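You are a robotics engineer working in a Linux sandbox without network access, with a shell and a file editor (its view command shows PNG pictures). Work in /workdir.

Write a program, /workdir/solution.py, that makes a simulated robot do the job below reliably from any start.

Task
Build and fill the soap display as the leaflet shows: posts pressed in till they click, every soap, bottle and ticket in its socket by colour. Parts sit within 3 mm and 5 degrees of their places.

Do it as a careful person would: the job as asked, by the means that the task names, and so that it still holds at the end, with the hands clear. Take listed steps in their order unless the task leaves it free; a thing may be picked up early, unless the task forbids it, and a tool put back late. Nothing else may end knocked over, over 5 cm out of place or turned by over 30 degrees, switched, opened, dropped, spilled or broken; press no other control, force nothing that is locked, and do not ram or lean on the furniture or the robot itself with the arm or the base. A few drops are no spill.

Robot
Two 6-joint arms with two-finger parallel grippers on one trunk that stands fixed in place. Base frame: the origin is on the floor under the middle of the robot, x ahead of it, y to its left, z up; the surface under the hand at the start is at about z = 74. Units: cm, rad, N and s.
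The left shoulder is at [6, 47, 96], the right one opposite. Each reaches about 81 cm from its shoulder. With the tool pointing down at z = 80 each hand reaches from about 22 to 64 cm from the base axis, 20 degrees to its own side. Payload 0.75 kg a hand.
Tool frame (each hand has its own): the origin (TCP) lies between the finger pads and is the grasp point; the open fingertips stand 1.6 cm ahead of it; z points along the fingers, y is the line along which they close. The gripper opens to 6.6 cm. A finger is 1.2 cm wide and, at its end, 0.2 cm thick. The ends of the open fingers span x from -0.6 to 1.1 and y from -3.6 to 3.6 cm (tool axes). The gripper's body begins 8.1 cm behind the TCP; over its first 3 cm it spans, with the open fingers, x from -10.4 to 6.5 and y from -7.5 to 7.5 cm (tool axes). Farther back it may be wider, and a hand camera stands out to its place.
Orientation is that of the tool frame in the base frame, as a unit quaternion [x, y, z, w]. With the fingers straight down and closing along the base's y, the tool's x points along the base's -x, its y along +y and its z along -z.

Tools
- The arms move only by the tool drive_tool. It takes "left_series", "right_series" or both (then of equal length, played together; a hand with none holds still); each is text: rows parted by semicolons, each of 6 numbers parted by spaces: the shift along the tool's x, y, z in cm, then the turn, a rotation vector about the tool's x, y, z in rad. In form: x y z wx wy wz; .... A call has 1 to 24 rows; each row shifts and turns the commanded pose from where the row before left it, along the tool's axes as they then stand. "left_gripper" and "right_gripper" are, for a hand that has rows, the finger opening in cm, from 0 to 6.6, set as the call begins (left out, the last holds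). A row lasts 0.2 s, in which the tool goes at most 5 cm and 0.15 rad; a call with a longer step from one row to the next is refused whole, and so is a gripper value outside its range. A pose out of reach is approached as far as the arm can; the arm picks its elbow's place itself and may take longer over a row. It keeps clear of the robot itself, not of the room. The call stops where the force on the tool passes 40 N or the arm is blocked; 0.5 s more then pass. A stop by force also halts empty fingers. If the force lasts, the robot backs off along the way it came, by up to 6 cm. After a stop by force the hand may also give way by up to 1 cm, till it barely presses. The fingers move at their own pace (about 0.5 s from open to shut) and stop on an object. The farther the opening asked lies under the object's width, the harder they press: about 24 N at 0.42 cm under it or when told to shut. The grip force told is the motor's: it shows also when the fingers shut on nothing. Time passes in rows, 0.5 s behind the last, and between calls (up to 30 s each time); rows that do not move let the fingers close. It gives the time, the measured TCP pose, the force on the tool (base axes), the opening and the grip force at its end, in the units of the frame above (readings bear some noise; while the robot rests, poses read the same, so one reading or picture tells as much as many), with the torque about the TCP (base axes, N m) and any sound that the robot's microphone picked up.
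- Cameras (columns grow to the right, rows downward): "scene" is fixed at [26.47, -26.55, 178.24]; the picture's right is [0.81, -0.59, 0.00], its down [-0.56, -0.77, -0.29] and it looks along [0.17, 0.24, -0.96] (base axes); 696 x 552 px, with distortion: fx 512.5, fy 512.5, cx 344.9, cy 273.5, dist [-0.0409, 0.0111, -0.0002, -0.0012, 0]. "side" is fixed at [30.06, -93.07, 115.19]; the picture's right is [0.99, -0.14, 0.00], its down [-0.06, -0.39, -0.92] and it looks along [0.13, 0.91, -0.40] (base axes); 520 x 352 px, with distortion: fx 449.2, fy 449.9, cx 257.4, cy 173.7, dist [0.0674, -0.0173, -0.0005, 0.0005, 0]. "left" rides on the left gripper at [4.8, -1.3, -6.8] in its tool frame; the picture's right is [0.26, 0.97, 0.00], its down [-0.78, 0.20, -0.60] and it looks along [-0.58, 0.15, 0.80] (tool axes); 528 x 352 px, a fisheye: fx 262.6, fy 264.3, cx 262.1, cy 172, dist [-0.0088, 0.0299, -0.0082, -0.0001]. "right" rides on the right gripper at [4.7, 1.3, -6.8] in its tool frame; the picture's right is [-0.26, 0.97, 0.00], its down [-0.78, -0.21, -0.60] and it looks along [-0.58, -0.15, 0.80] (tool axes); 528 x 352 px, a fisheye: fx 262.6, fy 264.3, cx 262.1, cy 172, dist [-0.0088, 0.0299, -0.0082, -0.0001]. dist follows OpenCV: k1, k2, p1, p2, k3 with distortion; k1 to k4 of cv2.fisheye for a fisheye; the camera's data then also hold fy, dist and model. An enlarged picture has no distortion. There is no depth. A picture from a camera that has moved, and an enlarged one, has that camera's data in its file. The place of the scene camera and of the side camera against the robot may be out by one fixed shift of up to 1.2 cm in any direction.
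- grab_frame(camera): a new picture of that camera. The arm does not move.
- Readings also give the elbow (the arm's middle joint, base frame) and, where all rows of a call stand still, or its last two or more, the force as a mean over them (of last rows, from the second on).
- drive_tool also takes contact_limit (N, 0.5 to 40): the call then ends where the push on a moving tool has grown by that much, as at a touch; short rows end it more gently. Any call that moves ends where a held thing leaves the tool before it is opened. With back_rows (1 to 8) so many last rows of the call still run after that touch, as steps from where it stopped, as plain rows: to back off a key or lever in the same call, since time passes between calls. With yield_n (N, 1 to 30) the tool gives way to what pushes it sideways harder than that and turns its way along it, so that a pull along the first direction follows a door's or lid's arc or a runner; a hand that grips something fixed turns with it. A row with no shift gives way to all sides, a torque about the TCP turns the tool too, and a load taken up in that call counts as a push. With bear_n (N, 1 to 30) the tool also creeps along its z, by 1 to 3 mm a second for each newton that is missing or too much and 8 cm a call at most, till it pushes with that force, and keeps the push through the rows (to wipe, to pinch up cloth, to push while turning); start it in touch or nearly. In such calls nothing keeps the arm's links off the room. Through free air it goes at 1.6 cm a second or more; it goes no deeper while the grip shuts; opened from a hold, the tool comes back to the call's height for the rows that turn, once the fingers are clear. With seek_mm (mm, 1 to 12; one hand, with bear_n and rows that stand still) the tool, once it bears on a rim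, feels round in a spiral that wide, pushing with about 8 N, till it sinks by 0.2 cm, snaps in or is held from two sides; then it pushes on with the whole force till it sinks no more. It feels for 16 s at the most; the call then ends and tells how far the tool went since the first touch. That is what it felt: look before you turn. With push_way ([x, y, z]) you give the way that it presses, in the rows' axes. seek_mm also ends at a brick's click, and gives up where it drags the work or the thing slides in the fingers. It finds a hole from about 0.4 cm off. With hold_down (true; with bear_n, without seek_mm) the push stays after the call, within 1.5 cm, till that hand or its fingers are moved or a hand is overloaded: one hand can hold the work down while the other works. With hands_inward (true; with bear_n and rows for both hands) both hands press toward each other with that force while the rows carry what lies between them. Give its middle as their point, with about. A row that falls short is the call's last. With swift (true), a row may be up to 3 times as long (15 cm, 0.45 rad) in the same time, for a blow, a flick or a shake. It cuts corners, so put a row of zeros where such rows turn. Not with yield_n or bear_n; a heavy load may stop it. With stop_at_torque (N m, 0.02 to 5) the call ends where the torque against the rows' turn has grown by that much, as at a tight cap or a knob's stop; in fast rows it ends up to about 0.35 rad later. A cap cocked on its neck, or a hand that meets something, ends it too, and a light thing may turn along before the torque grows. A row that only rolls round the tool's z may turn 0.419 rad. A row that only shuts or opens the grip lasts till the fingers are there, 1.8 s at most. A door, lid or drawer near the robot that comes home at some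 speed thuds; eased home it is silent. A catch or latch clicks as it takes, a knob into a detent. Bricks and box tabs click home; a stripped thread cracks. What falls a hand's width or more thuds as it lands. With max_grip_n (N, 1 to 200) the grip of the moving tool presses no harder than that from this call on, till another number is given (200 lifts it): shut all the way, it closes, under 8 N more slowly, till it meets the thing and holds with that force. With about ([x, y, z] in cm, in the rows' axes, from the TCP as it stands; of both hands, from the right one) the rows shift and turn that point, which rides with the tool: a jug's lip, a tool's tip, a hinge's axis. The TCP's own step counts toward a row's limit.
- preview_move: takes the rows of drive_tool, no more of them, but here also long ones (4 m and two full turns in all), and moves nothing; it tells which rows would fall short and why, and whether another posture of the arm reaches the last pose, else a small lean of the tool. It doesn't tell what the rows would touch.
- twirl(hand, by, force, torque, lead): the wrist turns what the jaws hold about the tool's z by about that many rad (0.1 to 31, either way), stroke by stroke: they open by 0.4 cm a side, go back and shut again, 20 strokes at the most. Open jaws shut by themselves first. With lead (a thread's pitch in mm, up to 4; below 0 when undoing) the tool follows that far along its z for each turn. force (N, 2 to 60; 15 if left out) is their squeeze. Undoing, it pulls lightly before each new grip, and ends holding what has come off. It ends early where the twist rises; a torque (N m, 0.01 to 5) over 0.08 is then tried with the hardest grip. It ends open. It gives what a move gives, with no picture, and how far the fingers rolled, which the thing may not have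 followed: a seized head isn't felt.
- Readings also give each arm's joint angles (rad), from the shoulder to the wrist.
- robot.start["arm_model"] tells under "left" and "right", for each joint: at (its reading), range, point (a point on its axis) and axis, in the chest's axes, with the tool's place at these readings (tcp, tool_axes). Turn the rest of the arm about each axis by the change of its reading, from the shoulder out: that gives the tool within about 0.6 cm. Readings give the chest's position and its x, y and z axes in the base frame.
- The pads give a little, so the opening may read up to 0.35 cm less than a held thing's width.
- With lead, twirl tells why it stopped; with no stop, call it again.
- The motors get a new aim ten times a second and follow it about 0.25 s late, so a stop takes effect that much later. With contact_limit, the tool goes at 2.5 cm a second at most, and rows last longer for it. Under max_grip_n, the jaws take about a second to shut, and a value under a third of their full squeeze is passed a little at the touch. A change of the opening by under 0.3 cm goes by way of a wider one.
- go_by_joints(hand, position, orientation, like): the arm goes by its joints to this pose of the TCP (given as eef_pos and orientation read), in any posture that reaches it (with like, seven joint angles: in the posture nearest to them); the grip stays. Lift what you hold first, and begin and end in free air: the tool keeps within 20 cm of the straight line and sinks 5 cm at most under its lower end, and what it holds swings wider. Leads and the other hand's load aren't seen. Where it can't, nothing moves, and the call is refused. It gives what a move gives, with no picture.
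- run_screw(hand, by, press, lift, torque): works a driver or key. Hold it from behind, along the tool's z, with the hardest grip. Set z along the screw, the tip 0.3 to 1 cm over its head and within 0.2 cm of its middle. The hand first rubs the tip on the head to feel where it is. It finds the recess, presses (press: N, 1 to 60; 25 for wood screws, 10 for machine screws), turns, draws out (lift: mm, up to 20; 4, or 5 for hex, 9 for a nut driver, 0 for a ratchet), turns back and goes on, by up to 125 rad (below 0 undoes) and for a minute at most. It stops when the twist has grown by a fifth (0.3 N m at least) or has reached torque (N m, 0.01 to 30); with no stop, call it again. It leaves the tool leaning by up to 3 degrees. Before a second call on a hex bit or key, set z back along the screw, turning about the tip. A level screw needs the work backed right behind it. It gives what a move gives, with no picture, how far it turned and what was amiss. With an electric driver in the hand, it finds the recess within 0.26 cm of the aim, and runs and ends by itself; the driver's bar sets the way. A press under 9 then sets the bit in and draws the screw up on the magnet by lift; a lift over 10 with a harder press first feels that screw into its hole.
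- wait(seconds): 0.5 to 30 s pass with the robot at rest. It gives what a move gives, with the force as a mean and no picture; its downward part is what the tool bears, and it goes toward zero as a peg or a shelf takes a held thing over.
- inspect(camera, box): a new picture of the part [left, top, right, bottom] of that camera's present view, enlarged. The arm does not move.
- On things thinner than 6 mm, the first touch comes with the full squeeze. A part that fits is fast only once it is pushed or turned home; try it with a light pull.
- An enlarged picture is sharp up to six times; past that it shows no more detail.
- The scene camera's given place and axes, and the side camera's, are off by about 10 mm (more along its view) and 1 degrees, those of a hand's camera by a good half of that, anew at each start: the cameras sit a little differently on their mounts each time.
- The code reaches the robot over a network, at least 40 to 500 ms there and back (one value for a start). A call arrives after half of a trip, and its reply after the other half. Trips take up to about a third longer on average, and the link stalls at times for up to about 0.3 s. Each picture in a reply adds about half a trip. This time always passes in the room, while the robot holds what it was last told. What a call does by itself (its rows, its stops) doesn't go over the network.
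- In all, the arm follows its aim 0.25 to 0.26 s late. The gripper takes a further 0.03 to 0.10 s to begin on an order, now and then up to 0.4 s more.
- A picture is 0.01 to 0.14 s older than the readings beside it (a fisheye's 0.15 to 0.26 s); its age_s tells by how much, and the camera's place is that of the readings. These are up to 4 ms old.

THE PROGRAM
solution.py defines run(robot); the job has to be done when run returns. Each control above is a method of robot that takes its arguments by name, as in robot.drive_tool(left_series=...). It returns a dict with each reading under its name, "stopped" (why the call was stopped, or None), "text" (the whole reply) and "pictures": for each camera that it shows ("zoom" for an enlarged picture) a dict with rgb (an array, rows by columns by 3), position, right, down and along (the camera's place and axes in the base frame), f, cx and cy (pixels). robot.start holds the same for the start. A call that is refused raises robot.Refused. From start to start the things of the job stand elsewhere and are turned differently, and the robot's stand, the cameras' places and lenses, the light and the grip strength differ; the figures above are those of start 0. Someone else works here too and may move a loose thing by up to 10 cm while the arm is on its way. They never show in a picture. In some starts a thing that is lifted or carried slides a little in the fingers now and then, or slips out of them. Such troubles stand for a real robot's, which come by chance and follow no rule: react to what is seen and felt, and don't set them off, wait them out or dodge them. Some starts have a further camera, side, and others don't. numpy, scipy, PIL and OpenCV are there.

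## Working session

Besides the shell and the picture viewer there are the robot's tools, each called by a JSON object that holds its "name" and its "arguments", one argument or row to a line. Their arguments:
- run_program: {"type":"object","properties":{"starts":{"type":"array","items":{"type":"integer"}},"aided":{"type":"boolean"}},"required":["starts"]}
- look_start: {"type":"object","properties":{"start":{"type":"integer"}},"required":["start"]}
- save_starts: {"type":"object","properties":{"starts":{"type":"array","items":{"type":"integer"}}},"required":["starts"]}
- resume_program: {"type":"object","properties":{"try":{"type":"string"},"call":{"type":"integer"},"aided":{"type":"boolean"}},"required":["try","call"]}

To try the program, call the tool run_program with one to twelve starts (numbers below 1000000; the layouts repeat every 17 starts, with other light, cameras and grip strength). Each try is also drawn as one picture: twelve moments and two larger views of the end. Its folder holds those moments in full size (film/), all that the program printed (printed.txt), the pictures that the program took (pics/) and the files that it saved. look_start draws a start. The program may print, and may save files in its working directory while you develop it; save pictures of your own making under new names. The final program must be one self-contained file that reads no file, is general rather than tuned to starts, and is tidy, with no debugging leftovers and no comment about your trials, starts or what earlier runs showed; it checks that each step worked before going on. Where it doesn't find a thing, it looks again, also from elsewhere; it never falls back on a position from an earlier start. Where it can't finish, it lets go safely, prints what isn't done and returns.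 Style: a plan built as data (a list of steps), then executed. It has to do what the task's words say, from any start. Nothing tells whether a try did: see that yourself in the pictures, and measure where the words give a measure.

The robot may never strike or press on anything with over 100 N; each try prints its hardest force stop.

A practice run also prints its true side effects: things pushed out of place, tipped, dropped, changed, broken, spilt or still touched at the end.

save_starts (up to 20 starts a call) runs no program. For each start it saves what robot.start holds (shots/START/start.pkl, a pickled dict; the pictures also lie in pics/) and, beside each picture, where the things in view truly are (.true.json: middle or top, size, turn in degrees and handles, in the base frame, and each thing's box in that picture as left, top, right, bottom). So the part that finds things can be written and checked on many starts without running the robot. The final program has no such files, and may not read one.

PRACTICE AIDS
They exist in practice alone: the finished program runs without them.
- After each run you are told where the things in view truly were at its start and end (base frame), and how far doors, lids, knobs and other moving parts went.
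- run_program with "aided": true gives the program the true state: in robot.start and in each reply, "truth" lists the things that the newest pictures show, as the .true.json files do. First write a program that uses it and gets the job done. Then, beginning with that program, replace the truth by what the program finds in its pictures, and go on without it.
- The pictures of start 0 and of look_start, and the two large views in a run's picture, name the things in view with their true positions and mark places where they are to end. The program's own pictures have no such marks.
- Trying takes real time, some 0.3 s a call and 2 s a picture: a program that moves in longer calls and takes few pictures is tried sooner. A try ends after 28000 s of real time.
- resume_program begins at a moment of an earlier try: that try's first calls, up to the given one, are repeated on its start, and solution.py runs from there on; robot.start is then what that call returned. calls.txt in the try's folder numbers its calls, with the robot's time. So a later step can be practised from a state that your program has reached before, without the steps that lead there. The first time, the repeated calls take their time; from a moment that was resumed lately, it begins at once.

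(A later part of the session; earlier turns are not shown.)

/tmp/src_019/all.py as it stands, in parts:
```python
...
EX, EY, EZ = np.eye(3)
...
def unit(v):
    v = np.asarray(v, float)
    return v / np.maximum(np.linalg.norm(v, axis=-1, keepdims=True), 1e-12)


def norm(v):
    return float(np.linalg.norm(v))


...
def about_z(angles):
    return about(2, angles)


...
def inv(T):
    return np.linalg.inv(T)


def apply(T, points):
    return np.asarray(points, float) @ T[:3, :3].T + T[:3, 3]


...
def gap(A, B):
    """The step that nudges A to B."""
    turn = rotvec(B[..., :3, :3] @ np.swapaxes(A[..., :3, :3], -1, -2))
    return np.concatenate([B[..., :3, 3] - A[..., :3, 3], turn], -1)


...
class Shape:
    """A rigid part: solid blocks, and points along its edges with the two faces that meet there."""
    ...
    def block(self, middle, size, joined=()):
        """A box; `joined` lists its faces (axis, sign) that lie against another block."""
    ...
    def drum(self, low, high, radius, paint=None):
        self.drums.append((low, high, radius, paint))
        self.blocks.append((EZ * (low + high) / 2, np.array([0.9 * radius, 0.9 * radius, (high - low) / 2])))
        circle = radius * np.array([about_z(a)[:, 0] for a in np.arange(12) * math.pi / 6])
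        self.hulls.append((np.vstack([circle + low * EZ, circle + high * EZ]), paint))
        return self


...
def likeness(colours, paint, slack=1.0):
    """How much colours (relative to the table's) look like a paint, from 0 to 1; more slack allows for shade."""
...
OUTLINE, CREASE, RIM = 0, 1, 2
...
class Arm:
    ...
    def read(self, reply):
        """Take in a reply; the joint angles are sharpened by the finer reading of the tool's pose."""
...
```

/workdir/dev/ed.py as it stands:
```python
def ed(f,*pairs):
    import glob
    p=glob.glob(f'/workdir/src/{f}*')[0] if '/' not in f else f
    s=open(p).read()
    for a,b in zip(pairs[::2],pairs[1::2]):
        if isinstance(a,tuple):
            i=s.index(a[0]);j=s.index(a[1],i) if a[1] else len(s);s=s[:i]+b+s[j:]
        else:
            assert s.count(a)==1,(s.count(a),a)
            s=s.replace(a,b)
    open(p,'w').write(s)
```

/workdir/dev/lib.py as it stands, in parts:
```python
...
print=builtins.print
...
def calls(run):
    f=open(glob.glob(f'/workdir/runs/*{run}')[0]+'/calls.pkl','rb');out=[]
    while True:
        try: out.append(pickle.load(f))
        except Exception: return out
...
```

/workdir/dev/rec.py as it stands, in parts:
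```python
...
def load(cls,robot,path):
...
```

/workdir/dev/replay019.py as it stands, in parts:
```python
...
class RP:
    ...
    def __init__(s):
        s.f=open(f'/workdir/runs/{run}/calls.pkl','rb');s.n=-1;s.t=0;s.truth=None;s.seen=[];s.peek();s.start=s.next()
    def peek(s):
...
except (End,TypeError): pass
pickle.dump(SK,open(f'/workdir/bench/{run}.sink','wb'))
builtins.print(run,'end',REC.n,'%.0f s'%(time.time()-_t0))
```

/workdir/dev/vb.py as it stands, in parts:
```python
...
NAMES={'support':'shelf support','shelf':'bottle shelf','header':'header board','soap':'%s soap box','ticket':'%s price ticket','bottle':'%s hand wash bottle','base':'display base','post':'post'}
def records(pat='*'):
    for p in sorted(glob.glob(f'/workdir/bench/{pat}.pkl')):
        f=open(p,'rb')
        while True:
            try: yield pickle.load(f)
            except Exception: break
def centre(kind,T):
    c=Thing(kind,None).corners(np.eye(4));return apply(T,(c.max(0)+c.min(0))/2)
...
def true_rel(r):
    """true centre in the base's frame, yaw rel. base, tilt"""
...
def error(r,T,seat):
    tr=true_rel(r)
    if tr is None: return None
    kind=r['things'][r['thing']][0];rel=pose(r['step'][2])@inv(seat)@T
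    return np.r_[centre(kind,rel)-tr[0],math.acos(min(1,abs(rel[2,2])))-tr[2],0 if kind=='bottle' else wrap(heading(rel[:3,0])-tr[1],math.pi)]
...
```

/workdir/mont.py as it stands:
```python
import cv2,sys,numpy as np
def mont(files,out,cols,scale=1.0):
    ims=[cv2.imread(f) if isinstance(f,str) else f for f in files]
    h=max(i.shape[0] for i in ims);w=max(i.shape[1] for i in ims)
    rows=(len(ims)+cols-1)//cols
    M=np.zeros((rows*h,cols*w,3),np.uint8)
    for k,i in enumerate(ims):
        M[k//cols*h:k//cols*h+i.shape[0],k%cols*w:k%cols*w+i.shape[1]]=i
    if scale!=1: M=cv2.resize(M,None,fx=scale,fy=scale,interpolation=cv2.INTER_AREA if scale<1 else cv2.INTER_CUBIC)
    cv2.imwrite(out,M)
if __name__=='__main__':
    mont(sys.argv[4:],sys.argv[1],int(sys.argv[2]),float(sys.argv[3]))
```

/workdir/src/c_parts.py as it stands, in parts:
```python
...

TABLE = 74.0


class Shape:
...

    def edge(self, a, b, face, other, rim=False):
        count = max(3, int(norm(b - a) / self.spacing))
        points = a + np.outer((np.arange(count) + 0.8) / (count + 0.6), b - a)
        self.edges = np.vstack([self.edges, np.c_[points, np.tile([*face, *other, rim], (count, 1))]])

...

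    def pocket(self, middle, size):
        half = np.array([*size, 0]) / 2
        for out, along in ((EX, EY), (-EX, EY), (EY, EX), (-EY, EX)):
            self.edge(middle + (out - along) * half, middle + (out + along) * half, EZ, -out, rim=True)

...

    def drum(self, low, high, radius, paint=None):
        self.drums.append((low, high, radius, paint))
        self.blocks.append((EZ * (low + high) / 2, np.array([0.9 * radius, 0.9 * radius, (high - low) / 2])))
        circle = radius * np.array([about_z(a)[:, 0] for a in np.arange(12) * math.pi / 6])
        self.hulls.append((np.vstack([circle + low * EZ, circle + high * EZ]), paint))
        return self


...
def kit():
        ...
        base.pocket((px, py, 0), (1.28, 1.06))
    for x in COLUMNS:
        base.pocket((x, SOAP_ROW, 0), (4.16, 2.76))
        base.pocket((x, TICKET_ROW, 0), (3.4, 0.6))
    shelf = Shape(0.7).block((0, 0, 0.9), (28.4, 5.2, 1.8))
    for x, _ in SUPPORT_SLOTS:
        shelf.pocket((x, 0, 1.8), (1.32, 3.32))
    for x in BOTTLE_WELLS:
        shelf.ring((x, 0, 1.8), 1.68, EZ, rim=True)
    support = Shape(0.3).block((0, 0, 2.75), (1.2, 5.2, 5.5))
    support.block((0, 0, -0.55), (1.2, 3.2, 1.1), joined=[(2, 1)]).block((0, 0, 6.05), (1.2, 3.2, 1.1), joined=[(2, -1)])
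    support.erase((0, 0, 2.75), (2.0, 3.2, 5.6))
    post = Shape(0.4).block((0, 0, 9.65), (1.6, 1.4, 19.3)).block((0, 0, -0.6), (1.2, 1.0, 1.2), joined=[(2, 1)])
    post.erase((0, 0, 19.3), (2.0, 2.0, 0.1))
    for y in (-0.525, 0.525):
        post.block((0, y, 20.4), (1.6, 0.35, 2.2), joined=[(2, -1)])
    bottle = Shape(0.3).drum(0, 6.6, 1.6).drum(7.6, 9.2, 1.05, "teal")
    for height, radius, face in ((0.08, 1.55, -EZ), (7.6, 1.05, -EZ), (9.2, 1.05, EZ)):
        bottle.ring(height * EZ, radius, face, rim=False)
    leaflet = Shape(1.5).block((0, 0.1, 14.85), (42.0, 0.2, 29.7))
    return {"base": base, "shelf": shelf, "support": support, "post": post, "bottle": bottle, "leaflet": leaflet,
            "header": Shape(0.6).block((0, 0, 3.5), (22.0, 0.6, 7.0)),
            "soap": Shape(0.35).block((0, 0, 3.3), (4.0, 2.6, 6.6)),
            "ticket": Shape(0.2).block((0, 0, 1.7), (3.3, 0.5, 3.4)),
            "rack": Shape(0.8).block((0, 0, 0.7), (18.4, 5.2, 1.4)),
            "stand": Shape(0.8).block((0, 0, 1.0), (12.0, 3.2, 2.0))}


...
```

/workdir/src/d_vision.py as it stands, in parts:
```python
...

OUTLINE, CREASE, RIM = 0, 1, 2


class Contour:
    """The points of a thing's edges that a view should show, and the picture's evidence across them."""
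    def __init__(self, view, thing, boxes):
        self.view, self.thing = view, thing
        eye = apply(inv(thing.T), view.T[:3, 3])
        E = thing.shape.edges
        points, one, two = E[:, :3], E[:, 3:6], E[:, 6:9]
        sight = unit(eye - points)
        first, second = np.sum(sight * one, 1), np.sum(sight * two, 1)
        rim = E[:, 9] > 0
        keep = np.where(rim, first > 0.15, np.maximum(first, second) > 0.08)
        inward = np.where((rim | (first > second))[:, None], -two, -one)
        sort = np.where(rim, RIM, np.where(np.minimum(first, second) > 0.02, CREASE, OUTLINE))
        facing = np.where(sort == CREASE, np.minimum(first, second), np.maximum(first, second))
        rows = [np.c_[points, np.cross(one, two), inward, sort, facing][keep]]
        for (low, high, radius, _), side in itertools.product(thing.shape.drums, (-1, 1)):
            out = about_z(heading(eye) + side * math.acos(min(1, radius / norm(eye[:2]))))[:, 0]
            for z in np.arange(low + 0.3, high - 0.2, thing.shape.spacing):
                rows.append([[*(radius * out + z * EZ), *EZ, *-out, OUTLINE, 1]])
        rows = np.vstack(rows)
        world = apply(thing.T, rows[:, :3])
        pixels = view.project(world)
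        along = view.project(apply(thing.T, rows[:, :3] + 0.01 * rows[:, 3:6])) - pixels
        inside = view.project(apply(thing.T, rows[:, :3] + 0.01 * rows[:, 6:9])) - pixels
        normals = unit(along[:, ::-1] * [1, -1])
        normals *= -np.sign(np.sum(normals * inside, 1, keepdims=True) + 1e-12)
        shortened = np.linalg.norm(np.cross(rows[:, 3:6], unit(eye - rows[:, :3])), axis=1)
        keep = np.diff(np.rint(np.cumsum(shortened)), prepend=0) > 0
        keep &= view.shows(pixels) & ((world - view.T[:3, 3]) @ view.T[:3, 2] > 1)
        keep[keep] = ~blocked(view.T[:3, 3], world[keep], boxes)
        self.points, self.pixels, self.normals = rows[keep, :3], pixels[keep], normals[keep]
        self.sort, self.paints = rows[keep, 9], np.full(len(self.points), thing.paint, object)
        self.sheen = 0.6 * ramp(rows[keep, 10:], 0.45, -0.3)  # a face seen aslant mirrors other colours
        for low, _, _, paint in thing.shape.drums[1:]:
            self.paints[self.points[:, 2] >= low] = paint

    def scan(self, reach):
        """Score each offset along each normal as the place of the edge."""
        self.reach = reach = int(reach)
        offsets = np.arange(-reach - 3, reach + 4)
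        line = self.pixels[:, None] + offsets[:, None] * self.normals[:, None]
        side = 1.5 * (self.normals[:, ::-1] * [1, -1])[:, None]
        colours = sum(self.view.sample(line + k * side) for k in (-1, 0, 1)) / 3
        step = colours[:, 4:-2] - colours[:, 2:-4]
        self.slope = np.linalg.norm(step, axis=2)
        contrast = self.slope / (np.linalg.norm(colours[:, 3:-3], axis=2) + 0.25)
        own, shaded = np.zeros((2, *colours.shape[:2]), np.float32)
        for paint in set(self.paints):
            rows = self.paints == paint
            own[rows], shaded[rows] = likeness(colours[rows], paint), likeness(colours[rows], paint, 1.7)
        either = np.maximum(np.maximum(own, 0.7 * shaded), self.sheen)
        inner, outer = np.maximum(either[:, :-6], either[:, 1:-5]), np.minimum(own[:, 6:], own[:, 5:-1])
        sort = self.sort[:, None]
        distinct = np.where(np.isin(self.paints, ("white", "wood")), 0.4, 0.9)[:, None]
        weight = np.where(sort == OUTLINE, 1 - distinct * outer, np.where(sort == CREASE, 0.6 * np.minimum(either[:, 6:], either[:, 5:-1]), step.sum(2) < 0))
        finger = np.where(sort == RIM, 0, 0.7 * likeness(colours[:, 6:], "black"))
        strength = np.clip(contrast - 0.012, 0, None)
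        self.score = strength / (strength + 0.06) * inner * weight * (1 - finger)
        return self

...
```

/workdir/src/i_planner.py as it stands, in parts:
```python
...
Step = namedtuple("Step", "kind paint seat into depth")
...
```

View /workdir/v/a.png

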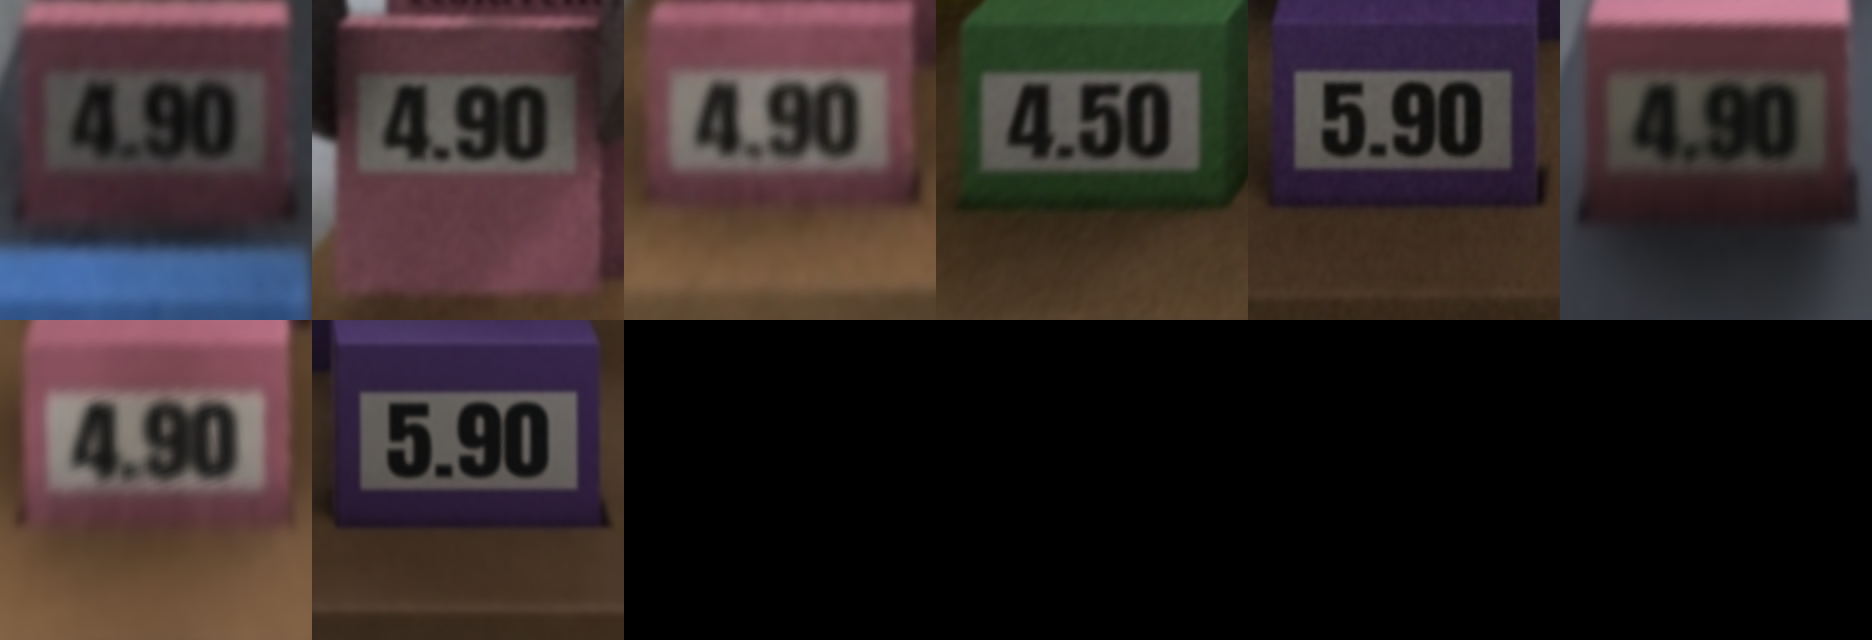

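```bash
cd /workdir && python3 - <<'E'
exec(open('/workdir/dev/ed.py').read())
ed('c_','TABLE = 74.0\n','TABLE = 74.0\nOUTLINE, CREASE, RIM, PRINT = range(4)  # sorts of edge\n',
'def edge(self, a, b, face, other, rim=False):','def edge(self, a, b, face, other, sort=OUTLINE):',
'[*face, *other, rim]','[*face, *other, sort]',
('    def pocket(self','    def drum('),'''    def frame(self, middle, size, face, sort):
        """A rectangle in a face: a pocket's rim or a label's border."""
        half, axes = np.array(size) / 2, np.eye(3)[face == 0]
        for out, along in (axes, -axes, axes[::-1], -axes[::-1]):
            self.edge(middle + (out - along) * half, middle + (out + along) * half, face, -out, sort)

    def pocket(self, middle, size):
        self.frame(middle, (*size, 0), EZ, RIM)

    def ring(self, middle, radii, face, sort):
        axes = np.eye(3)[face == 0]
        for way in about_z(np.arange(24) * math.pi / 12)[:, :2, 0]:
            out = unit(way / radii) @ axes
            self.edges = np.vstack([self.edges, [*(middle + way * radii @ axes), *face, *(out if sort == OUTLINE else -out), sort]])

''',
'1.68, EZ, rim=True)','1.68, EZ, RIM)','radius, face, rim=False)','radius, face, OUTLINE)',
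'    leaflet = Shape','''    soap, ticket = Shape(0.35).block((0, 0, 3.3), (4.0, 2.6, 6.6)), Shape(0.2).block((0, 0, 1.7), (3.3, 0.5, 3.4))
    for face in (EY, -EY):
        soap.ring(1.3 * face + 4.15 * EZ, (1.05, 0.77), face, PRINT)
        ticket.frame(0.25 * face + 2.2 * EZ, (2.73, 0, 1.23), face, PRINT)
    leaflet = Shape''',
'''            "header": Shape(0.6).block((0, 0, 3.5), (22.0, 0.6, 7.0)),
            "soap": Shape(0.35).block((0, 0, 3.3), (4.0, 2.6, 6.6)),
            "ticket": Shape(0.2).block((0, 0, 1.7), (3.3, 0.5, 3.4)),
''','''            "soap": soap, "ticket": ticket, "header": Shape(0.6).block((0, 0, 3.5), (22.0, 0.6, 7.0)),
''')
ed('d_','OUTLINE, CREASE, RIM = 0, 1, 2\n\n\n','',
'''        rim = E[:, 9] > 0
        keep = np.where(rim, first > 0.15, np.maximum(first, second) > 0.08)
        inward = np.where((rim | (first > second))[:, None], -two, -one)
        sort = np.where(rim, RIM, np.where''','''        flat = E[:, 9] != OUTLINE
        keep = np.where(flat, first > 0.15, np.maximum(first, second) > 0.08)
        inward = np.where((flat | (first > second))[:, None], -two, -one)
        sort = np.where(flat, E[:, 9], np.where''',
'''        keep[keep] = ~blocked''','''        keep &= (rows[:, 9] != PRINT) | (np.abs(np.sum(normals * inside, 1)) > 0.13)  # print needs a close look
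        keep[keep] = ~blocked''',
('        weight = np.where(sort == OUTLINE','        strength ='),'''        weight = np.select([sort == OUTLINE, sort == CREASE, sort == RIM, sort == PRINT],
                           [1 - distinct * outer, 0.6 * np.minimum(either[:, 6:], either[:, 5:-1]),
                            step.sum(2) < 0, (1 - outer) * (step.sum(2) > 0)])
        finger = np.where(sort >= RIM, 0, 0.7 * likeness(colours[:, 6:], "black"))
''')
E
cat /tmp/replay.log | wc -l; cat > /tmp/t.py <<'E'
exec(open('/workdir/dev/lib.py').read())
S=sum([pickle.load(open(f,'rb')) for f in sorted(glob.glob('/workdir/bench/019*.sink'))],[])
for kind in sys.argv[1:]:
  for s in S:
    if s['kind']!=kind: continue
    depth=Step(*s['step']).depth
    O=np.array([gap(np.eye(4),inv(s['seat'])@t[1]) for t in s['tr']]);ok=s['h']<.45
    if s['attempt']==0: print('\n',s['run'][-3:],s['tr'][0][0],s['side'][0],s['step'][2][:1],'dir',inv(s['in_hand'])[:3,2].round(1),end=': ')
    near=[o for o in O if o[2]<depth+.12]
    if not near: near=O[-1:]
    if s['attempt']<5 or ok: print(('OK' if ok else '')+'(%d %d y%d t%d,%d h%d)'%tuple(np.rint(100*np.r_[near[0][[0,1,5,3,4]],s['h']])),end=' ')
E
python3 /tmp/t.py support; grep -n "PLAN = " -B3 -A10 src/i_planner.py
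```

```text
9

 187 109 r (-12.3,) dir [-0.9 -0.  -0.3]: (-1 -1 y0 t0,0 h105) (1 -4 y0 t-1,1 h103) (29 12 y0 t0,0 h101) (-24 12 y0 t0,0 h113) (-7 -1 y0 t0,0 h109) OK(13 -6 y0 t-1,0 h3) 
 187 277 r (12.3,) dir [-0.6 -0.  -0.8]: (7 -2 y0 t0,0 h100) OK(21 6 y0 t0,-1 h-3) 
 188 112 r (-12.3,) dir [-0.9 -0.  -0.3]: (-7 5 y0 t0,1 h118) (-17 10 y0 t0,1 h125) (11 -3 y0 t0,0 h112) (-32 30 y0 t0,1 h128) (-2 5 y0 t0,0 h116) OK(18 -17 y0 t-1,1 h12) 
 188 221 r (12.3,) dir [-0.9 -0.  -0.3]: (-9 7 y0 t0,1 h122) (3 -1 y0 t0,0 h110) (5 -1 y1 t-1,1 h114) (-17 15 y0 t0,0 h119) (-6 -3 y0 t0,0 h119) OK(23 -13 y0 t0,0 h11) 
 190 109 r (-12.3,) dir [-0.9 -0.  -0.3]: (4 9 y-1 t0,0 h93) OK(8 -1 y0 t0,-1 h-4) 
 190 148 r (12.3,) dir [-0.9  0.  -0.3]: OK(10 2 y0 t0,0 h-2) 
 192 113 r (-12.3,) dir [-0.9  0.  -0.3]: (-6 6 y0 t0,0 h80) (6 4 y0 t0,0 h83) OK(20 -9 y1 t0,0 h-11) 
 192 164 r (12.3,) dir [-0.9 -0.  -0.3]: OK(-2 -3 y0 t0,0 h11) 
 194 137 l (-12.3,) dir [ 0.9 -0.  -0.5]: OK(-3 4 y0 t0,0 h3) 
 194 173 r (12.3,) dir [-1.   0.  -0.2]: OK(0 -10 y0 t0,0 h13) 
 196 117 r (-12.3,) dir [ 0.9  0.  -0.5]: (-10 -14 y0 t-1,0 h115) (5 -11 y0 t0,0 h117) (-20 -10 y0 t0,0 h119) (24 -27 y0 t0,-1 h120) (10 6 y0 t0,0 h116) OK(-8 13 y0 t0,0 h7) 
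 196 312 l (12.3,) dir [-0.8  0.  -0.6]: OK(-5 -6 y0 t1,0 h8) 
 198 155 r (-12.3,) dir [-0.9 -0.  -0.3]: (1 1 y0 t0,0 h108) (-2 -4 y0 t0,0 h108) OK(8 -7 y0 t0,0 h7) 
 198 210 r (12.3,) dir [-1.  -0.  -0.2]: (-15 4 y0 t0,1 h118) (-14 -1 y0 t0,0 h114) (7 4 y0 t0,1 h107) (-4 15 y0 t0,0 h118) OK(-10 -5 y1 t0,1 h-3) 
 199 125 r (-12.3,) dir [ 0.9  0.  -0.3]: (-9 -5 y0 t0,0 h96) (-3 -8 y0 t-1,-1 h104) OK(-11 5 y0 t0,0 h0) 
 199 174 r (12.3,) dir [ 0.9  0.  -0.3]: (-6 3 y0 t1,0 h94) OK(-16 7 y0 t1,0 h2) 
 200 112 r (-12.3,) dir [ 0.9  0.  -0.3]: OK(-11 6 y0 t1,0 h-1) 
 200 173 l (12.3,) dir [-0.8  0.  -0.6]: OK(5 0 y0 t0,0 h5) 5-# seat: the part's place in the base's frame; into: the kind of part that has its socket; depth: that socket's
6-Step = namedtuple("Step", "kind paint seat into depth")
7-
8:PLAN = ([Step("support", "wood", (x, y, 0), "base", 1.1) for x, y in SUPPORT_SLOTS]
9-        + [Step("shelf", "wood", (0, 2.6, 5.5), "support", 1.1)]
10-        + [Step("post", "white", (x, y, 0), "base", 1.2) for x, y in POST_HOLES]
11-        + [Step("header", "teal", (0, 6.6, 19.3), "post", 2.2)]
12-        + [Step("bottle", paint, (x, 2.6, 6.1), "shelf", 1.2) for x, paint in zip(BOTTLE_WELLS, ("orange", "white", "white", "orange"))]
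13-        + [Step("soap", paint, (x, SOAP_ROW, -1.2), "base", 1.2) for x, paint in zip(COLUMNS, COLOURS)]
14-        + [Step("ticket", paint, (x, TICKET_ROW, -1.2), "base", 1.2) for x, paint in zip(COLUMNS, COLOURS)])
15-
16-# the base is slid to one place for each of these; the header would creep along its forks if it were slid later
17-STAGES = [("support", "shelf"), ("post", "header", "bottle", "soap", "ticket")]
18-
```

```bash
cd /workdir && cat > /tmp/t2.py <<'E'
exec(open('/workdir/dev/lib.py').read());exec(open('/workdir/dev/vb.py').read())
G={}
for r in records('019*'):
    kind=r['things'][r['thing']][0]
    if r['fn']!='measure' or kind not in sys.argv: continue
    e=error(r,*r['result'][:2])
    if e is None: continue
    a=[a for a in r['arms'] if a[1]]
    rel=inv(r['result'][1])@r['result'][0]
    k=(r['run'][-3:],r['grasp'][0],r['step'][2][0])
    if a: G.setdefault(k,dict(d=inv(a[0][2])[:3,2].round(1),e=[],c=None))['e'].append(e)
    elif k in G: G[k]['c']=(gap(np.eye(4),rel).round(2),(true_rel(r)[0]-r['step'][2]).round(2))
for k,v in G.items(): print(k,v['d'],len(v['e']),np.mean(v['e'],0).round(2),'| seated',*(v['c'] or ()))
E
python3 /tmp/t2.py support
```

```text
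('187', 99, -12.3) [-0.9  0.  -0.3] 14 [-0.03  0.01 -0.01 -0.   -0.  ] | seated [-0.08  0.07 -0.03 -0.    0.   -0.  ] [-0.01  0.05  2.7 ]
('187', 265, 12.3) [-0.6  0.  -0.8] 3 [-0.    0.05 -0.    0.   -0.01] | seated [-0.01  0.08 -0.05  0.   -0.   -0.  ] [-0.05  0.07  2.7 ]
('188', 99, -12.3) [-0.9  0.  -0.3] 9 [-0.03  0.12  0.04  0.   -0.  ] | seated [-0.02  0.01  0.   -0.    0.    0.01] [ 0.   -0.08  2.7 ]
('188', 209, 12.3) [-0.9 -0.  -0.3] 9 [-0.03  0.02  0.04 -0.01 -0.01] | seated [ 0.04 -0.02 -0.02 -0.   -0.01 -0.  ] [0.08 0.   2.7 ]
('190', 99, -12.3) [-0.9  0.  -0.3] 3 [ 0.    0.14 -0.01  0.01 -0.01] | seated [-0.02  0.06 -0.03 -0.   -0.01 -0.01] [-0.09 -0.02  2.7 ]
('190', 138, 12.3) [-0.9 -0.  -0.3] 2 [-0.01  0.02  0.05  0.01 -0.02] | seated [ 0.04 -0.    0.   -0.   -0.01 -0.  ] [ 0.1  -0.04  2.7 ]
('192', 103, -12.3) [-0.9 -0.  -0.3] 4 [ 0.08  0.25 -0.15  0.    0.  ] | seated [-0.    0.02 -0.05  0.    0.   -0.01] [ 0.01 -0.1   2.7 ]
('192', 153, 12.3) [-0.9 -0.  -0.3] 2 [-0.01  0.03 -0.02  0.01  0.  ] | seated [ 0.01 -0.02 -0.   -0.   -0.   -0.  ] [ 0.02 -0.01  2.7 ]
('194', 124, -12.3) [ 0.9  0.  -0.5] 2 [0.04 0.11 0.02 0.   0.  ] | seated [-0.03  0.05  0.01 -0.    0.01 -0.  ] [-0.05 -0.04  2.7 ]
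('194', 162, 12.3) [-1.   0.  -0.2] 2 [-0.02  0.04  0.01  0.01 -0.02] | seated [-0.01  0.05 -0.03 -0.   -0.   -0.  ] [0.01 0.03 2.7 ]
('196', 107, -12.3) [ 0.9  0.  -0.5] 14 [-0.01  0.07  0.03  0.   -0.01] | seated [ 0.03 -0.01  0.01  0.   -0.   -0.  ] [ 0.03 -0.07  2.7 ]
('196', 300, 12.3) [-0.8  0.  -0.6] 2 [-0.04 -0.08  0.04 -0.   -0.  ] | seated [-0.   -0.02  0.   -0.   -0.01 -0.  ] [-0.02  0.1   2.7 ]
('198', 145, -12.3) [-0.9 -0.  -0.3] 4 [-0.02  0.02  0.01 -0.    0.  ] | seated [-0.05  0.05  0.01 -0.    0.   -0.01] [0.06 0.03 2.7 ]
('198', 199, 12.3) [-1.  -0.  -0.2] 6 [ 0.   -0.03  0.01 -0.01 -0.01] | seated [-0.01 -0.01 -0.03 -0.    0.   -0.  ] [-0.04  0.02  2.7 ]
('199', 115, -12.3) [ 0.9  0.  -0.3] 4 [-0.01 -0.01  0.02  0.   -0.01] | seated [-0.02  0.02  0.01  0.    0.01 -0.  ] [0.02 0.02 2.7 ]
('199', 163, 12.3) [ 0.9  0.  -0.3] 3 [-0.02 -0.13  0.04  0.   -0.  ] | seated [ 0.06 -0.04 -0.    0.   -0.    0.  ] [0.04 0.05 2.7 ]
('200', 100, -12.3) [ 0.9  0.  -0.3] 2 [ 0.02 -0.1  -0.03 -0.   -0.  ] | seated [-0.03 -0.04 -0.01  0.    0.01  0.01] [-0.02  0.08  2.7 ]
('200', 161, 12.3) [-0.8  0.  -0.6] 2 [ 0.04  0.01  0.02 -0.    0.  ] | seated [ 0.   -0.03 -0.    0.    0.01  0.01] [-0.07 -0.06  2.7 ]
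('201', 96, -12.3) [-0.9  0.  -0.3] 4 [ 0.05  0.22 -0.04  0.01 -0.02] | seated [-0.01  0.07 -0.09 -0.01  0.   -0.01] [ 0.03 -0.06  2.7 ]
('201', 170, 12.3) [-0.9 -0.  -0.3] 9 [-0.04 -0.06  0.03 -0.01 -0.01] | seated [ 0.06 -0.03  0.01 -0.   -0.01  0.  ] [0.05 0.05 2.7 ]
```

```bash
cd /workdir && cat /tmp/replay.log | wc -l; cat > /tmp/t3.py <<'E'
exec(open('/workdir/dev/lib.py').read());exec(open('/workdir/dev/vb.py').read())
for f in sorted(glob.glob('/workdir/bench/019*.sink')):
    run=os.path.basename(f)[:-5];p=f'/workdir/bench/{run}.truth'
    if not os.path.exists(p):
        g=open(f'/workdir/runs/{run}/calls.pkl','rb');TR=[]
        while True:
            try: TR.append(pickle.load(g)[2].get('truth') or [])
            except Exception: break
        pickle.dump(TR,open(p,'wb'))
    TR=pickle.load(open(p,'rb'));S=[s for s in pickle.load(open(f,'rb')) if s['kind']==sys.argv[1]]
    groups=[]
    for s in S:
        if s['attempt']==0: groups.append([])
        groups[-1].append(s)
    for g in groups:
        kind=g[0]['kind'];name=NAMES[kind].replace('%s',g[0]['step'][1]);depth=g[0]['step'][4]
        air,touch,ins=[],[],[]
        for s in g:
            for n,T,*_ in s['tr']:
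                c=centre(kind,T);t=[t for t in TR[n] if t['name']==name]
                if not t: continue
                t=min(t,key=lambda t:norm(t['centre']-c));rel=inv(s['seat'])@T
                e=g[0]['seat'][:3,:3].T@t['centre']-centre(kind,rel)
                (air if rel[2,3]>depth+.15 else touch if rel[2,3]>depth-.3 else ins).append(e)
        if ins and air:
            d=inv(g[0]['in_hand'])[:3,2];m=np.mean(ins,0)
            print(run[-3:],d.round(1),len(g),'true-pred: air',(np.mean(air,0)-m).round(2),'touch',(np.mean(touch or [m],0)-m).round(2),'pred inside',np.mean([gap(np.eye(4),inv(s['seat'])@T) for s in g for n,T,*_ in s['tr'] if (inv(s['seat'])@T)[2,3]<depth-.3],0).round(2))
E
python3 /tmp/t3.py support
```

```text
9
187 [-0.9 -0.  -0.3] 13 true-pred: air [-0.01 -0.01 -0.04] touch [ 0.01 -0.03  0.  ] pred inside [ 0.09 -0.05  0.12 -0.01  0.    0.  ]
187 [-0.6 -0.  -0.8] 2 true-pred: air [-0.08  0.06 -0.07] touch [-0.04  0.03 -0.01] pred inside [ 0.18  0.07  0.18 -0.    0.   -0.  ]
188 [-0.9 -0.  -0.3] 8 true-pred: air [-0.02 -0.02 -0.03] touch [-0.01 -0.02 -0.02] pred inside [ 0.17 -0.15  0.33 -0.    0.   -0.  ]
188 [-0.9 -0.  -0.3] 8 true-pred: air [ 0.   -0.01 -0.03] touch [ 0.02 -0.02 -0.04] pred inside [ 0.22 -0.13  0.24  0.    0.   -0.  ]
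190 [-0.9 -0.  -0.3] 2 true-pred: air [-0.04  0.04 -0.06] touch [ 0.02  0.   -0.05] pred inside [ 0.09  0.04 -0.03  0.   -0.01 -0.  ]
190 [-0.9  0.  -0.3] 1 true-pred: air [ 0.02 -0.03  0.  ] touch [ 0.06 -0.02  0.05] pred inside [ 0.07 -0.03  0.16 -0.    0.01 -0.  ]
192 [-0.9  0.  -0.3] 3 true-pred: air [ 0.02 -0.05  0.04] touch [ 0.04 -0.   -0.02] pred inside [ 0.05  0.2   0.42  0.    0.   -0.  ]
192 [-0.9 -0.  -0.3] 1 true-pred: air [ 0.03 -0.04  0.02] touch [-0.01 -0.03  0.03] pred inside [-0.    0.03  0.1   0.   -0.01  0.  ]
194 [ 0.9 -0.  -0.5] 1 true-pred: air [-0.03  0.04 -0.03] touch [-0.07 -0.01 -0.06] pred inside [-0.01  0.1   0.21 -0.   -0.   -0.  ]
196 [ 0.9  0.  -0.5] 13 true-pred: air [ 0.05 -0.04  0.01] touch [ 0.03 -0.03  0.  ] pred inside [-0.03  0.15  0.3   0.   -0.    0.  ]
196 [-0.8  0.  -0.6] 1 true-pred: air [-0.04  0.01 -0.07] touch [0. 0. 0.] pred inside [-0.1  -0.07  0.25  0.01  0.01  0.  ]
198 [-0.9 -0.  -0.3] 3 true-pred: air [-0.02  0.01  0.02] touch [ 0.04 -0.03  0.04] pred inside [ 0.07 -0.05  0.23 -0.    0.   -0.  ]
198 [-1.  -0.  -0.2] 5 true-pred: air [-0.2  -0.01 -0.13] touch [-0.16 -0.02 -0.17] pred inside [-0.22 -0.11 -0.03 -0.   -0.01  0.01]
199 [ 0.9  0.  -0.3] 3 true-pred: air [-0.   -0.02 -0.05] touch [-0.05 -0.02 -0.04] pred inside [-0.07  0.09  0.01  0.    0.    0.  ]
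199 [ 0.9  0.  -0.3] 2 true-pred: air [-0.02  0.   -0.  ] touch [-0.01  0.02  0.02] pred inside [-0.05  0.05  0.12  0.01 -0.    0.  ]
200 [ 0.9  0.  -0.3] 1 true-pred: air [-0.04  0.06 -0.01] touch [ 0.03  0.02 -0.05] pred inside [-0.08  0.02  0.13  0.01 -0.    0.  ]
200 [-0.8  0.  -0.6] 1 true-pred: air [ 0.02 -0.01 -0.07] touch [-0.01 -0.04 -0.01] pred inside [-0.02 -0.09  0.21 -0.    0.    0.  ]
```

```bash
cd /workdir && cat /tmp/replay.log | wc -l; cat > /tmp/t4.py <<'E'
exec(open('/workdir/dev/lib.py').read());exec(open('/workdir/dev/vb.py').read())
run='019_start'+sys.argv[1];a,b=map(int,sys.argv[2:4])
TR=pickle.load(open(f'/workdir/bench/{run}.truth','rb'))
for s in pickle.load(open(f'/workdir/bench/{run}.sink','rb')):
    if not a<=s['tr'][0][0]<=b: continue
    name=NAMES[s['kind']].replace('%s',s['step'][1]);print('attempt',s['attempt'],'aim',apply(inv(s['seat']),s['aim'][:3,3]).round(2),'seat',s['seat'][:3,3].round(2))
    for n,T,F,*_ in s['tr']:
        c=centre(s['kind'],T);t=min([t for t in TR[n] if t['name']==name] or [dict(centre=0,yaw=0,tilt=0)],key=lambda t:norm(t['centre']-c));B=[t for t in TR[n] if 'base' in t['name']]
        print(' ',n,gap(np.eye(4),inv(s['seat'])@T).round(2),(F@s['seat'][:3,:3]).round(0),t['centre'],t['yaw'],t['tilt'],B and (B[0]['centre'][:2],B[0]['yaw']))
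E
python3 /tmp/t4.py 188 265 310; dev/lr 019_start188 295 308 | grep "gauge\|verify";dev/tr 019_start188 298 312 "shelf support" base
```

```text
9
attempt 5 aim [ 0.08  0.16 -0.  ] seat [ 52.07 -23.98  76.09]
  272 [ 0.08  0.15  1.31 -0.   -0.   -0.  ] [ 0. -8.  3.] [52.5, -22.8, 80.2] 84.0 1 ([51.1, -10.3], -97.0)
  273 [-0.01  0.36  1.23  0.    0.01  0.  ] [ 2. -8.  7.] [52.7, -22.8, 80.1] 84.0 2 ([51.1, -10.3], -97.0)
  274 [-0.01  0.41  1.21  0.01  0.01  0.  ] [  2. -11.  11.] [52.7, -22.8, 80.0] 84.0 2 ([51.1, -10.3], -97.0)
  275 [-0.05  0.52  1.24  0.01  0.01  0.  ] [-1.  5. -2.] [52.8, -22.8, 80.1] 84.0 2 ([51.1, -10.3], -97.0)
attempt 6 aim [-0.18 -0.07  0.  ] seat [ 52.07 -23.98  76.08]
  282 [-0.08 -0.06  1.32 -0.   -0.    0.  ] [ 1. -6.  4.] [52.3, -22.6, 80.1] 84.0 1 ([51.1, -10.3], -97.0)
  283 [-0.16 -0.    1.22  0.    0.01 -0.  ] [ 3. -8.  8.] [52.3, -22.6, 80.0] 84.0 1 ([51.1, -10.3], -97.0)
  284 [-0.22  0.03  1.2   0.01  0.01  0.  ] [ 4. -9. 13.] [52.4, -22.5, 80.0] 84.0 1 ([51.1, -10.3], -97.0)
  285 [-0.24  0.04  1.22  0.01  0.01  0.  ] [ 0. -2.  0.] [52.4, -22.5, 80.0] 84.0 1 ([51.1, -10.3], -97.0)
attempt 7 aim [ 0.2  -0.07 -0.  ] seat [ 52.07 -23.98  76.1 ]
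  291 [ 0.14 -0.09  1.41  0.   -0.    0.  ] [ 0. -3.  4.] [52.2, -22.8, 80.2] 84.0 1 ([51.1, -10.3], -97.0)
  292 [ 0.23 -0.13  0.97 -0.   -0.   -0.  ] [ 0. -6.  5.] [52.2, -23.0, 79.8] 84.0 1 ([51.1, -10.3], -97.0)
  293 [ 0.23 -0.13  0.56 -0.    0.   -0.  ] [ 1. -7.  6.] [52.2, -23.0, 79.4] 84.0 1 ([51.1, -10.3], -97.0)
  294 [ 0.2  -0.14  0.17 -0.    0.   -0.  ] [ 0. -6.  4.] [52.2, -22.9, 79.0] 84.0 1 ([51.1, -10.3], -97.0)
  295 [ 0.22 -0.12  0.11  0.    0.01  0.  ] [ 2. -9.  9.] [52.2, -23.0, 79.0] 84.0 2 ([51.1, -10.3], -97.0)
  296 [ 0.22 -0.12  0.13  0.    0.01  0.  ] [-1.  2. -0.] [52.2, -22.9, 79.0] 84.0 2 ([51.1, -10.3], -97.0)
299 gauge .793 pad [.49 .1 3.76] turn [0 -.01 ] off [.1 -.01 .02 0 .01 .01] 5.08
304 verify wood support [.04 -.02 -.02 0 -.01 0] .809
298 ('display base', 51.1, -10.3, 75.1, -97.0, 0) ('shelf support', 52.2, -23.0, 79.0, 84.0, 2) ('shelf support', 55.1, 1.6, 78.9, 83.0, 0)
300 ('shelf support', 52.2, -22.9, 78.9, 84.0, 0)
```

```bash
cd /workdir && cat /tmp/replay.log | wc -l; dev/st 017 | cut -c1-60; python3 /tmp/t.py post ticket header shelf | sed 's/-0\. /0 /g; s/ 0\. /0 /g; s/ t[-0-9]*,[-0-9]*//g'
```

```text
9
170 > su2 ~su1 su2 sh1 ~po1 ~po1 > > > po3 po2 he3 bo1 bo3 b
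171 > su2 su1 sh5@167 > > po1 po17@297 po17@523 po1 he6@778 
172 > ~su1 su1 ~su1 su1 sh1 > ~po1 > ~po1 po2 po1 he3 bo1 bo
173 > su0 su1 su0 su1 su2 sh1 ~so1 ~po1 > > po1 po2 he17@534
174 ~su1 su7@94 su1 sh1 > > ~po1 po1 po1 he2 bo1 bo1 bo1 bo1
175 > su1 su1 sh1 ~po1 > > po2 po1 he4@307 bo1 bo2 bo1 bo1 s
176 > su1 su2 sh1 > > > > po1 po1 he3 bo16@398 bo1 bo1 bo1 s
178 ~po1 > > su1 su0 su1 sh1 > po1 po1 he17@344 he2 bo1 bo1 
179 ~su1 su1 ~su1 su1 sh1 > ~po0 > > > po17@320 po17@629 po1
180 ~po1 > su1 su1 sh1 > po1 po1 he1 bo1 bo1 bo1 bo1 so1 so1
184 > su0 su1 ~su1 su1 sh3 ~po1 > > > > > > > > po2 po1 he4@
186 su1 ~su1 su3 sh0 sh1 ~po1 > ~so1 > > > > po1 po2 he8@500

 187 428 r (-8.0,) dir [0  -1.  -0.2]: (-4 8 y0 h106) (5 1 y0 h108) OK(11 12 y0 h11) 
 187 480 r (8.0,) dir [0 -1.  0.]: (3 -6 y0 h118) (-13 -7 y0 h116) OK(-3 4 y0 h4) 
 188 417 r (-8.0,) dir [0  -1.  -0.2]: (5 5 y0 h124) (-3 -5 y0 h140) (10 3 y1 h131) (-37 -18 y0 h137) OK(16 4 y0 h15) 
 188 488 r (8.0,) dir [0 -1. -0.]: (2 -1 y0 h122) (-11 -10 y0 h131) (2 -7 y0 h128) (-20 -42 y0 h134) (12 -8 y0 h117) OK(10 5 y0 h5) 
 190 281 l (-8.0,) dir [0   1.  -0.2]: OK(5 12 y0 h19) 
 190 335 r (8.0,) dir [0   1.  -0.2]: OK(10 2 y0 h2) 
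 192 270 l (-8.0,) dir [0   1.  -0.2]: (-2 10 y0 h118) OK(-9 1 y0 h20) 
 192 311 r (8.0,) dir [0   1.  -0.2]: OK(-3 -7 y0 h5) 
 196 454 r (-8.0,) dir [0 -1.  0.]: (-41 -25 y0 h132) (0 -11 y0 h127) (8 7 y0 h122) (-29 -21 y0 h129) (-2 -7 y0 h112) OK(34 25 y0 h7) 
 196 561 r (8.0,) dir [0 -1.  0.]: (-1 2 y0 h132) (3 -1 y0 h131) (-1 -12 y0 h129) (-9 -11 y-1 h124) (3 4 y0 h116) OK(6 17 y0 h6) 
 198 394 r (-8.0,) dir [0 -1.  0.]: (8 -4 y0 h115) (-2 5 y0 h104) OK(6 19 y0 h9) 
 198 448 r (8.0,) dir [0 -1.  0.]: (6 6 y0 h116) (9 -3 y0 h120) (10 10 y0 h111) (-11 -9 y0 h125) OK(2 11 y0 h11) 
 199 412 r (-8.0,) dir [0 -1.  0.]: OK(4 15 y0 h12) 
 199 441 r (8.0,) dir [0 -1.  0.]: (-11 -26 y0 h121) OK(7 4 y0 h7) 
 187 936 l (-11.2,) dir [0   0.7 -0.7]: (-1 -2 y0 h121) (15 -2 y-1 h123) OK(-9 4 y0 h14) 
 187 987 l (-5.6,) dir [0   0.5 -0.9]: (7 12 y0 h123) (8 7 y0 h116) OK(4 2 y-1 h2) 
 187 1039 l (0.0,) dir [0   0.3 -0.9]: (0 9 y0 h118) OK(-4 -2 y0 h7) 
 187 1075 l (5.6,) dir [0   0.3 -0.9]: OK(-2 -1 y1 h9) 
 187 1107 l (11.2,) dir [0   0.4 -0.9]: (-16 6 y0 h118) OK(-11 -8 y0 h-3) 
 190 751 l (-11.2,) dir [0   0.3 -0.9]: (2 21 y0 h116) (18 33 y0 h128) (18 24 y0 h128) OK(-4 -5 y0 h7) 
 190 810 l (-5.6,) dir [0   0.3 -0.9]: (14 9 y0 h122) OK(-7 -4 y0 h11) 
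 190 846 l (0.0,) dir [0   0.4 -0.9]: (21 1 y0 h121) OK(4 -12 y0 h5) 
 190 888 l (5.6,) dir [0   0.5 -0.9]: OK(-9 7 y0 h9) 
 190 919 l (11.2,) dir [0   0.8 -0.6]: (-16 -9 y0 h118) (-1 1 y0 h111) OK(-6 4 y0 h-58) (7 -9 y0 h78) OK(0 -6 y0 h-60) OK(-8 -10 y0 h24) OK(-4 -10 y-1 h-50) OK(-7 3 y0 h-45) OK(-4 7 y0 h-50) OK(8 -15 y0 h-139) OK(-3 -15 y0 h-53) OK(5 -8 y0 h-54) OK(-12 7 y0 h-46) OK(-2 2 y0 h-45) OK(-4 -18 y0 h-26) OK(-17 -17 y1 h-56) OK(-29 -2 y0 h-63) OK(-6 -30 y0 h-61) OK(3 -9 y0 h-57) 
 196 1008 l (-11.2,) dir [0   0.5 -0.9]: (2 28 y0 h133) (5 25 y0 h134) (-17 27 y0 h119) OK(-1 -22 y0 h10) 
 196 1063 l (-5.6,) dir [0   0.2 -1. ]: OK(2 -1 y0 h6) 
 196 1090 l (0.0,) dir [0   0.2 -1. ]: OK(3 7 y0 h9) 
 196 1117 l (5.6,) dir [0   0.2 -1. ]: OK(-4 1 y1 h2) 
 196 1148 l (11.2,) dir [0   0.2 -1. ]: OK(2 10 y0 h9) 
 199 807 l (-11.2,) dir [0   0.5 -0.9]: (-17 4 y0 h126) OK(-1 -2 y0 h13) 
 199 845 l (-5.6,) dir [0   0.2 -1. ]: OK(-5 -4 y0 h9) 
 199 872 l (0.0,) dir [0   0.2 -1. ]: OK(-3 -2 y0 h9) 
 199 900 l (5.6,) dir [0   0.2 -1. ]: OK(-2 -11 y0 h9) 
 199 930 l (11.2,) dir [0   0.2 -1. ]: OK(7 4 y0 h8) 
 187 531 r (0,) dir [-0.5 0  -0.9]: OK(7 0 y0 h1) OK(-3 7 y0 h0) OK(11 2 y0 h5) OK(-6 16 y0 h23) 
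 188 598 r (0,) dir [-0.5 0  -0.9]: OK(4 3 y0 h21) OK(2 -1 y1 h13) 
 190 367 r (0,) dir [-0.6 0  -0.8]: OK(-2 4 y1 h20) 
 192 340 r (0,) dir [-0.6 0  -0.8]: OK(9 6 y0 h15) 
 196 648 r (0,) dir [-0.6 0  -0.8]: OK(-4 -1 y0 h21) OK(-9 8 y0 h-1) OK(5 5 y0 h0) 
 198 526 r (0,) dir [-0.6 0  -0.8]: OK(-14 -2 y0 h-3) (-2 15 y0 h196) OK(-2 13 y0 h4) 
 199 481 r (0,) dir [-0.6 0  -0.8]: OK(2 -6 y0 h9) 
 187 321 r (0,) dir [-0.6 0  -0.8]: OK(-1 -3 y0 h19) 
 188 321 r (0,) dir [-0.6 0  -0.8]: OK(-11 -8 y0 h15) 
 190 180 r (0,) dir [-0.6 0  -0.8]: (-3 -10 y0 h55) (-12 1 y0 h107) OK(-2 16 y-1 h20) 
 192 196 r (0,) dir [-0.3 0  -0.9]: OK(-12 2 y0 h7) 
 194 206 l (0,) dir [ 0.6 0  -0.8]: (-1 -9 y0 h57) OK(4 -1 y0 h3) 
 196 344 l (0,) dir [-0.6 0  -0.8]: OK(-1 -10 y1 h9) 
 198 283 r (0,) dir [-0.5 0  -0.9]: OK(12 -4 y0 h18) 
 199 213 r (0,) dir [ 0.3 0  -0.9]: (4 -3 y0 h110) OK(3 3 y0 h6) 
 200 209 l (0,) dir [-0.5 0  -0.9]: OK(-12 6 y-1 h-19) OK(0 -5 y0 h-12) (-26 3 y-1 h125) (-3 -6 y0 h121) (-11 -15 y0 h127) 
```

```bash
cd /workdir && cat /tmp/replay.log | wc -l; ps aux | grep replay0 | head -3; cat > /tmp/t5.py <<'E'
exec(open('/workdir/dev/lib.py').read());exec(open('/workdir/dev/vb.py').read())
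rows=[]
for f in sorted(glob.glob('/workdir/bench/019*.sink')):
    run=os.path.basename(f)[:-5]
    if not os.path.exists(f'/workdir/bench/{run}.truth'): continue
    TR=pickle.load(open(f'/workdir/bench/{run}.truth','rb'));S=[s for s in pickle.load(open(f,'rb')) if s['kind'] in sys.argv]
    G=[dict(r,views=None) for r in records(run) if r['caller']=='gauge' and r['fn']=='measure']
    groups=[]
    for s in S:
        if s['attempt']==0: groups.append([])
        groups[-1].append(s)
    for g in groups:
        kind=g[0]['kind'];name=NAMES[kind].replace('%s',g[0]['step'][1]);D=[]
        for s in g:
            r=[r for r in G if r['n']<s['tr'][0][0]][-1];e=[]
            for n,T,tr in((r['n'],r['result'][0],r['truth']),(*s['tr'][0][:2],TR[s['tr'][0][0]])):
                c=centre(kind,T);t=[t for t in tr if t['name']==name]
                if t: e.append(s['seat'][:3,:3].T@(min(t,key=lambda t:norm(t['centre']-c))['centre']-c))
            if len(e)==2: D.append(e[1]-e[0])
        if D: print(run[-3:],kind,inv(g[0]['in_hand'])[:3,2].round(1),len(D),'first',D[0].round(2),'later',np.mean(D[1:] or [0],0).round(2))
E
python3 /tmp/t5.py support
```

```text
9
agent     9254  0.0  0.0   3528  2412 ?        S    23:03   0:00 xargs -P2 -n1 python3 dev/replay019.py
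187 support [-0.9 -0.  -0.3] 13 first [-0.13  0.2   0.06] later [-0.1   0.14 -0.05]
187 support [-0.6 -0.  -0.8] 2 first [-0.16  0.05  0.01] later [-0.1  -0.04  0.03]
188 support [-0.9 -0.  -0.3] 8 first [-0.07  0.07 -0.13] later [-0.15  0.16 -0.08]
188 support [-0.9 -0.  -0.3] 8 first [-0.11  0.16 -0.1 ] later [-0.14  0.15 -0.08]
190 support [-0.9 -0.  -0.3] 2 first [-0.16  0.08  0.03] later [-0.12  0.01  0.03]
190 support [-0.9  0.  -0.3] 1 first [-0.1   0.03  0.05] later 0.0
192 support [-0.9  0.  -0.3] 3 first [-0.06 -0.03  0.15] later [-0.11 -0.06  0.1 ]
192 support [-0.9 -0.  -0.3] 1 first [-0.01 -0.02  0.15] later 0.0
194 support [ 0.9 -0.  -0.5] 1 first [-0.   -0.    0.05] later 0.0
194 support [-1.   0.  -0.2] 1 first [ 0.03  0.08 -0.1 ] later 0.0
196 support [ 0.9  0.  -0.5] 13 first [ 0.1  -0.27 -0.  ] later [ 0.12 -0.17 -0.01]
196 support [-0.8  0.  -0.6] 1 first [-0.03  0.04 -0.02] later 0.0
198 support [-0.9 -0.  -0.3] 3 first [-0.15  0.11 -0.  ] later [-0.08  0.09 -0.03]
198 support [-1.  -0.  -0.2] 5 first [-0.1   0.05  0.01] later [-0.16  0.14 -0.03]
199 support [ 0.9  0.  -0.3] 3 first [ 0.1  -0.05 -0.02] later [ 0.23 -0.12  0.06]
199 support [ 0.9  0.  -0.3] 2 first [ 0.08 -0.07  0.05] later [ 0.1  -0.13  0.05]
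200 support [ 0.9  0.  -0.3] 1 first [ 0.06 -0.05 -0.02] later 0.0
200 support [-0.8  0.  -0.6] 1 first [ 0.04  0.04 -0.03] later 0.0
```

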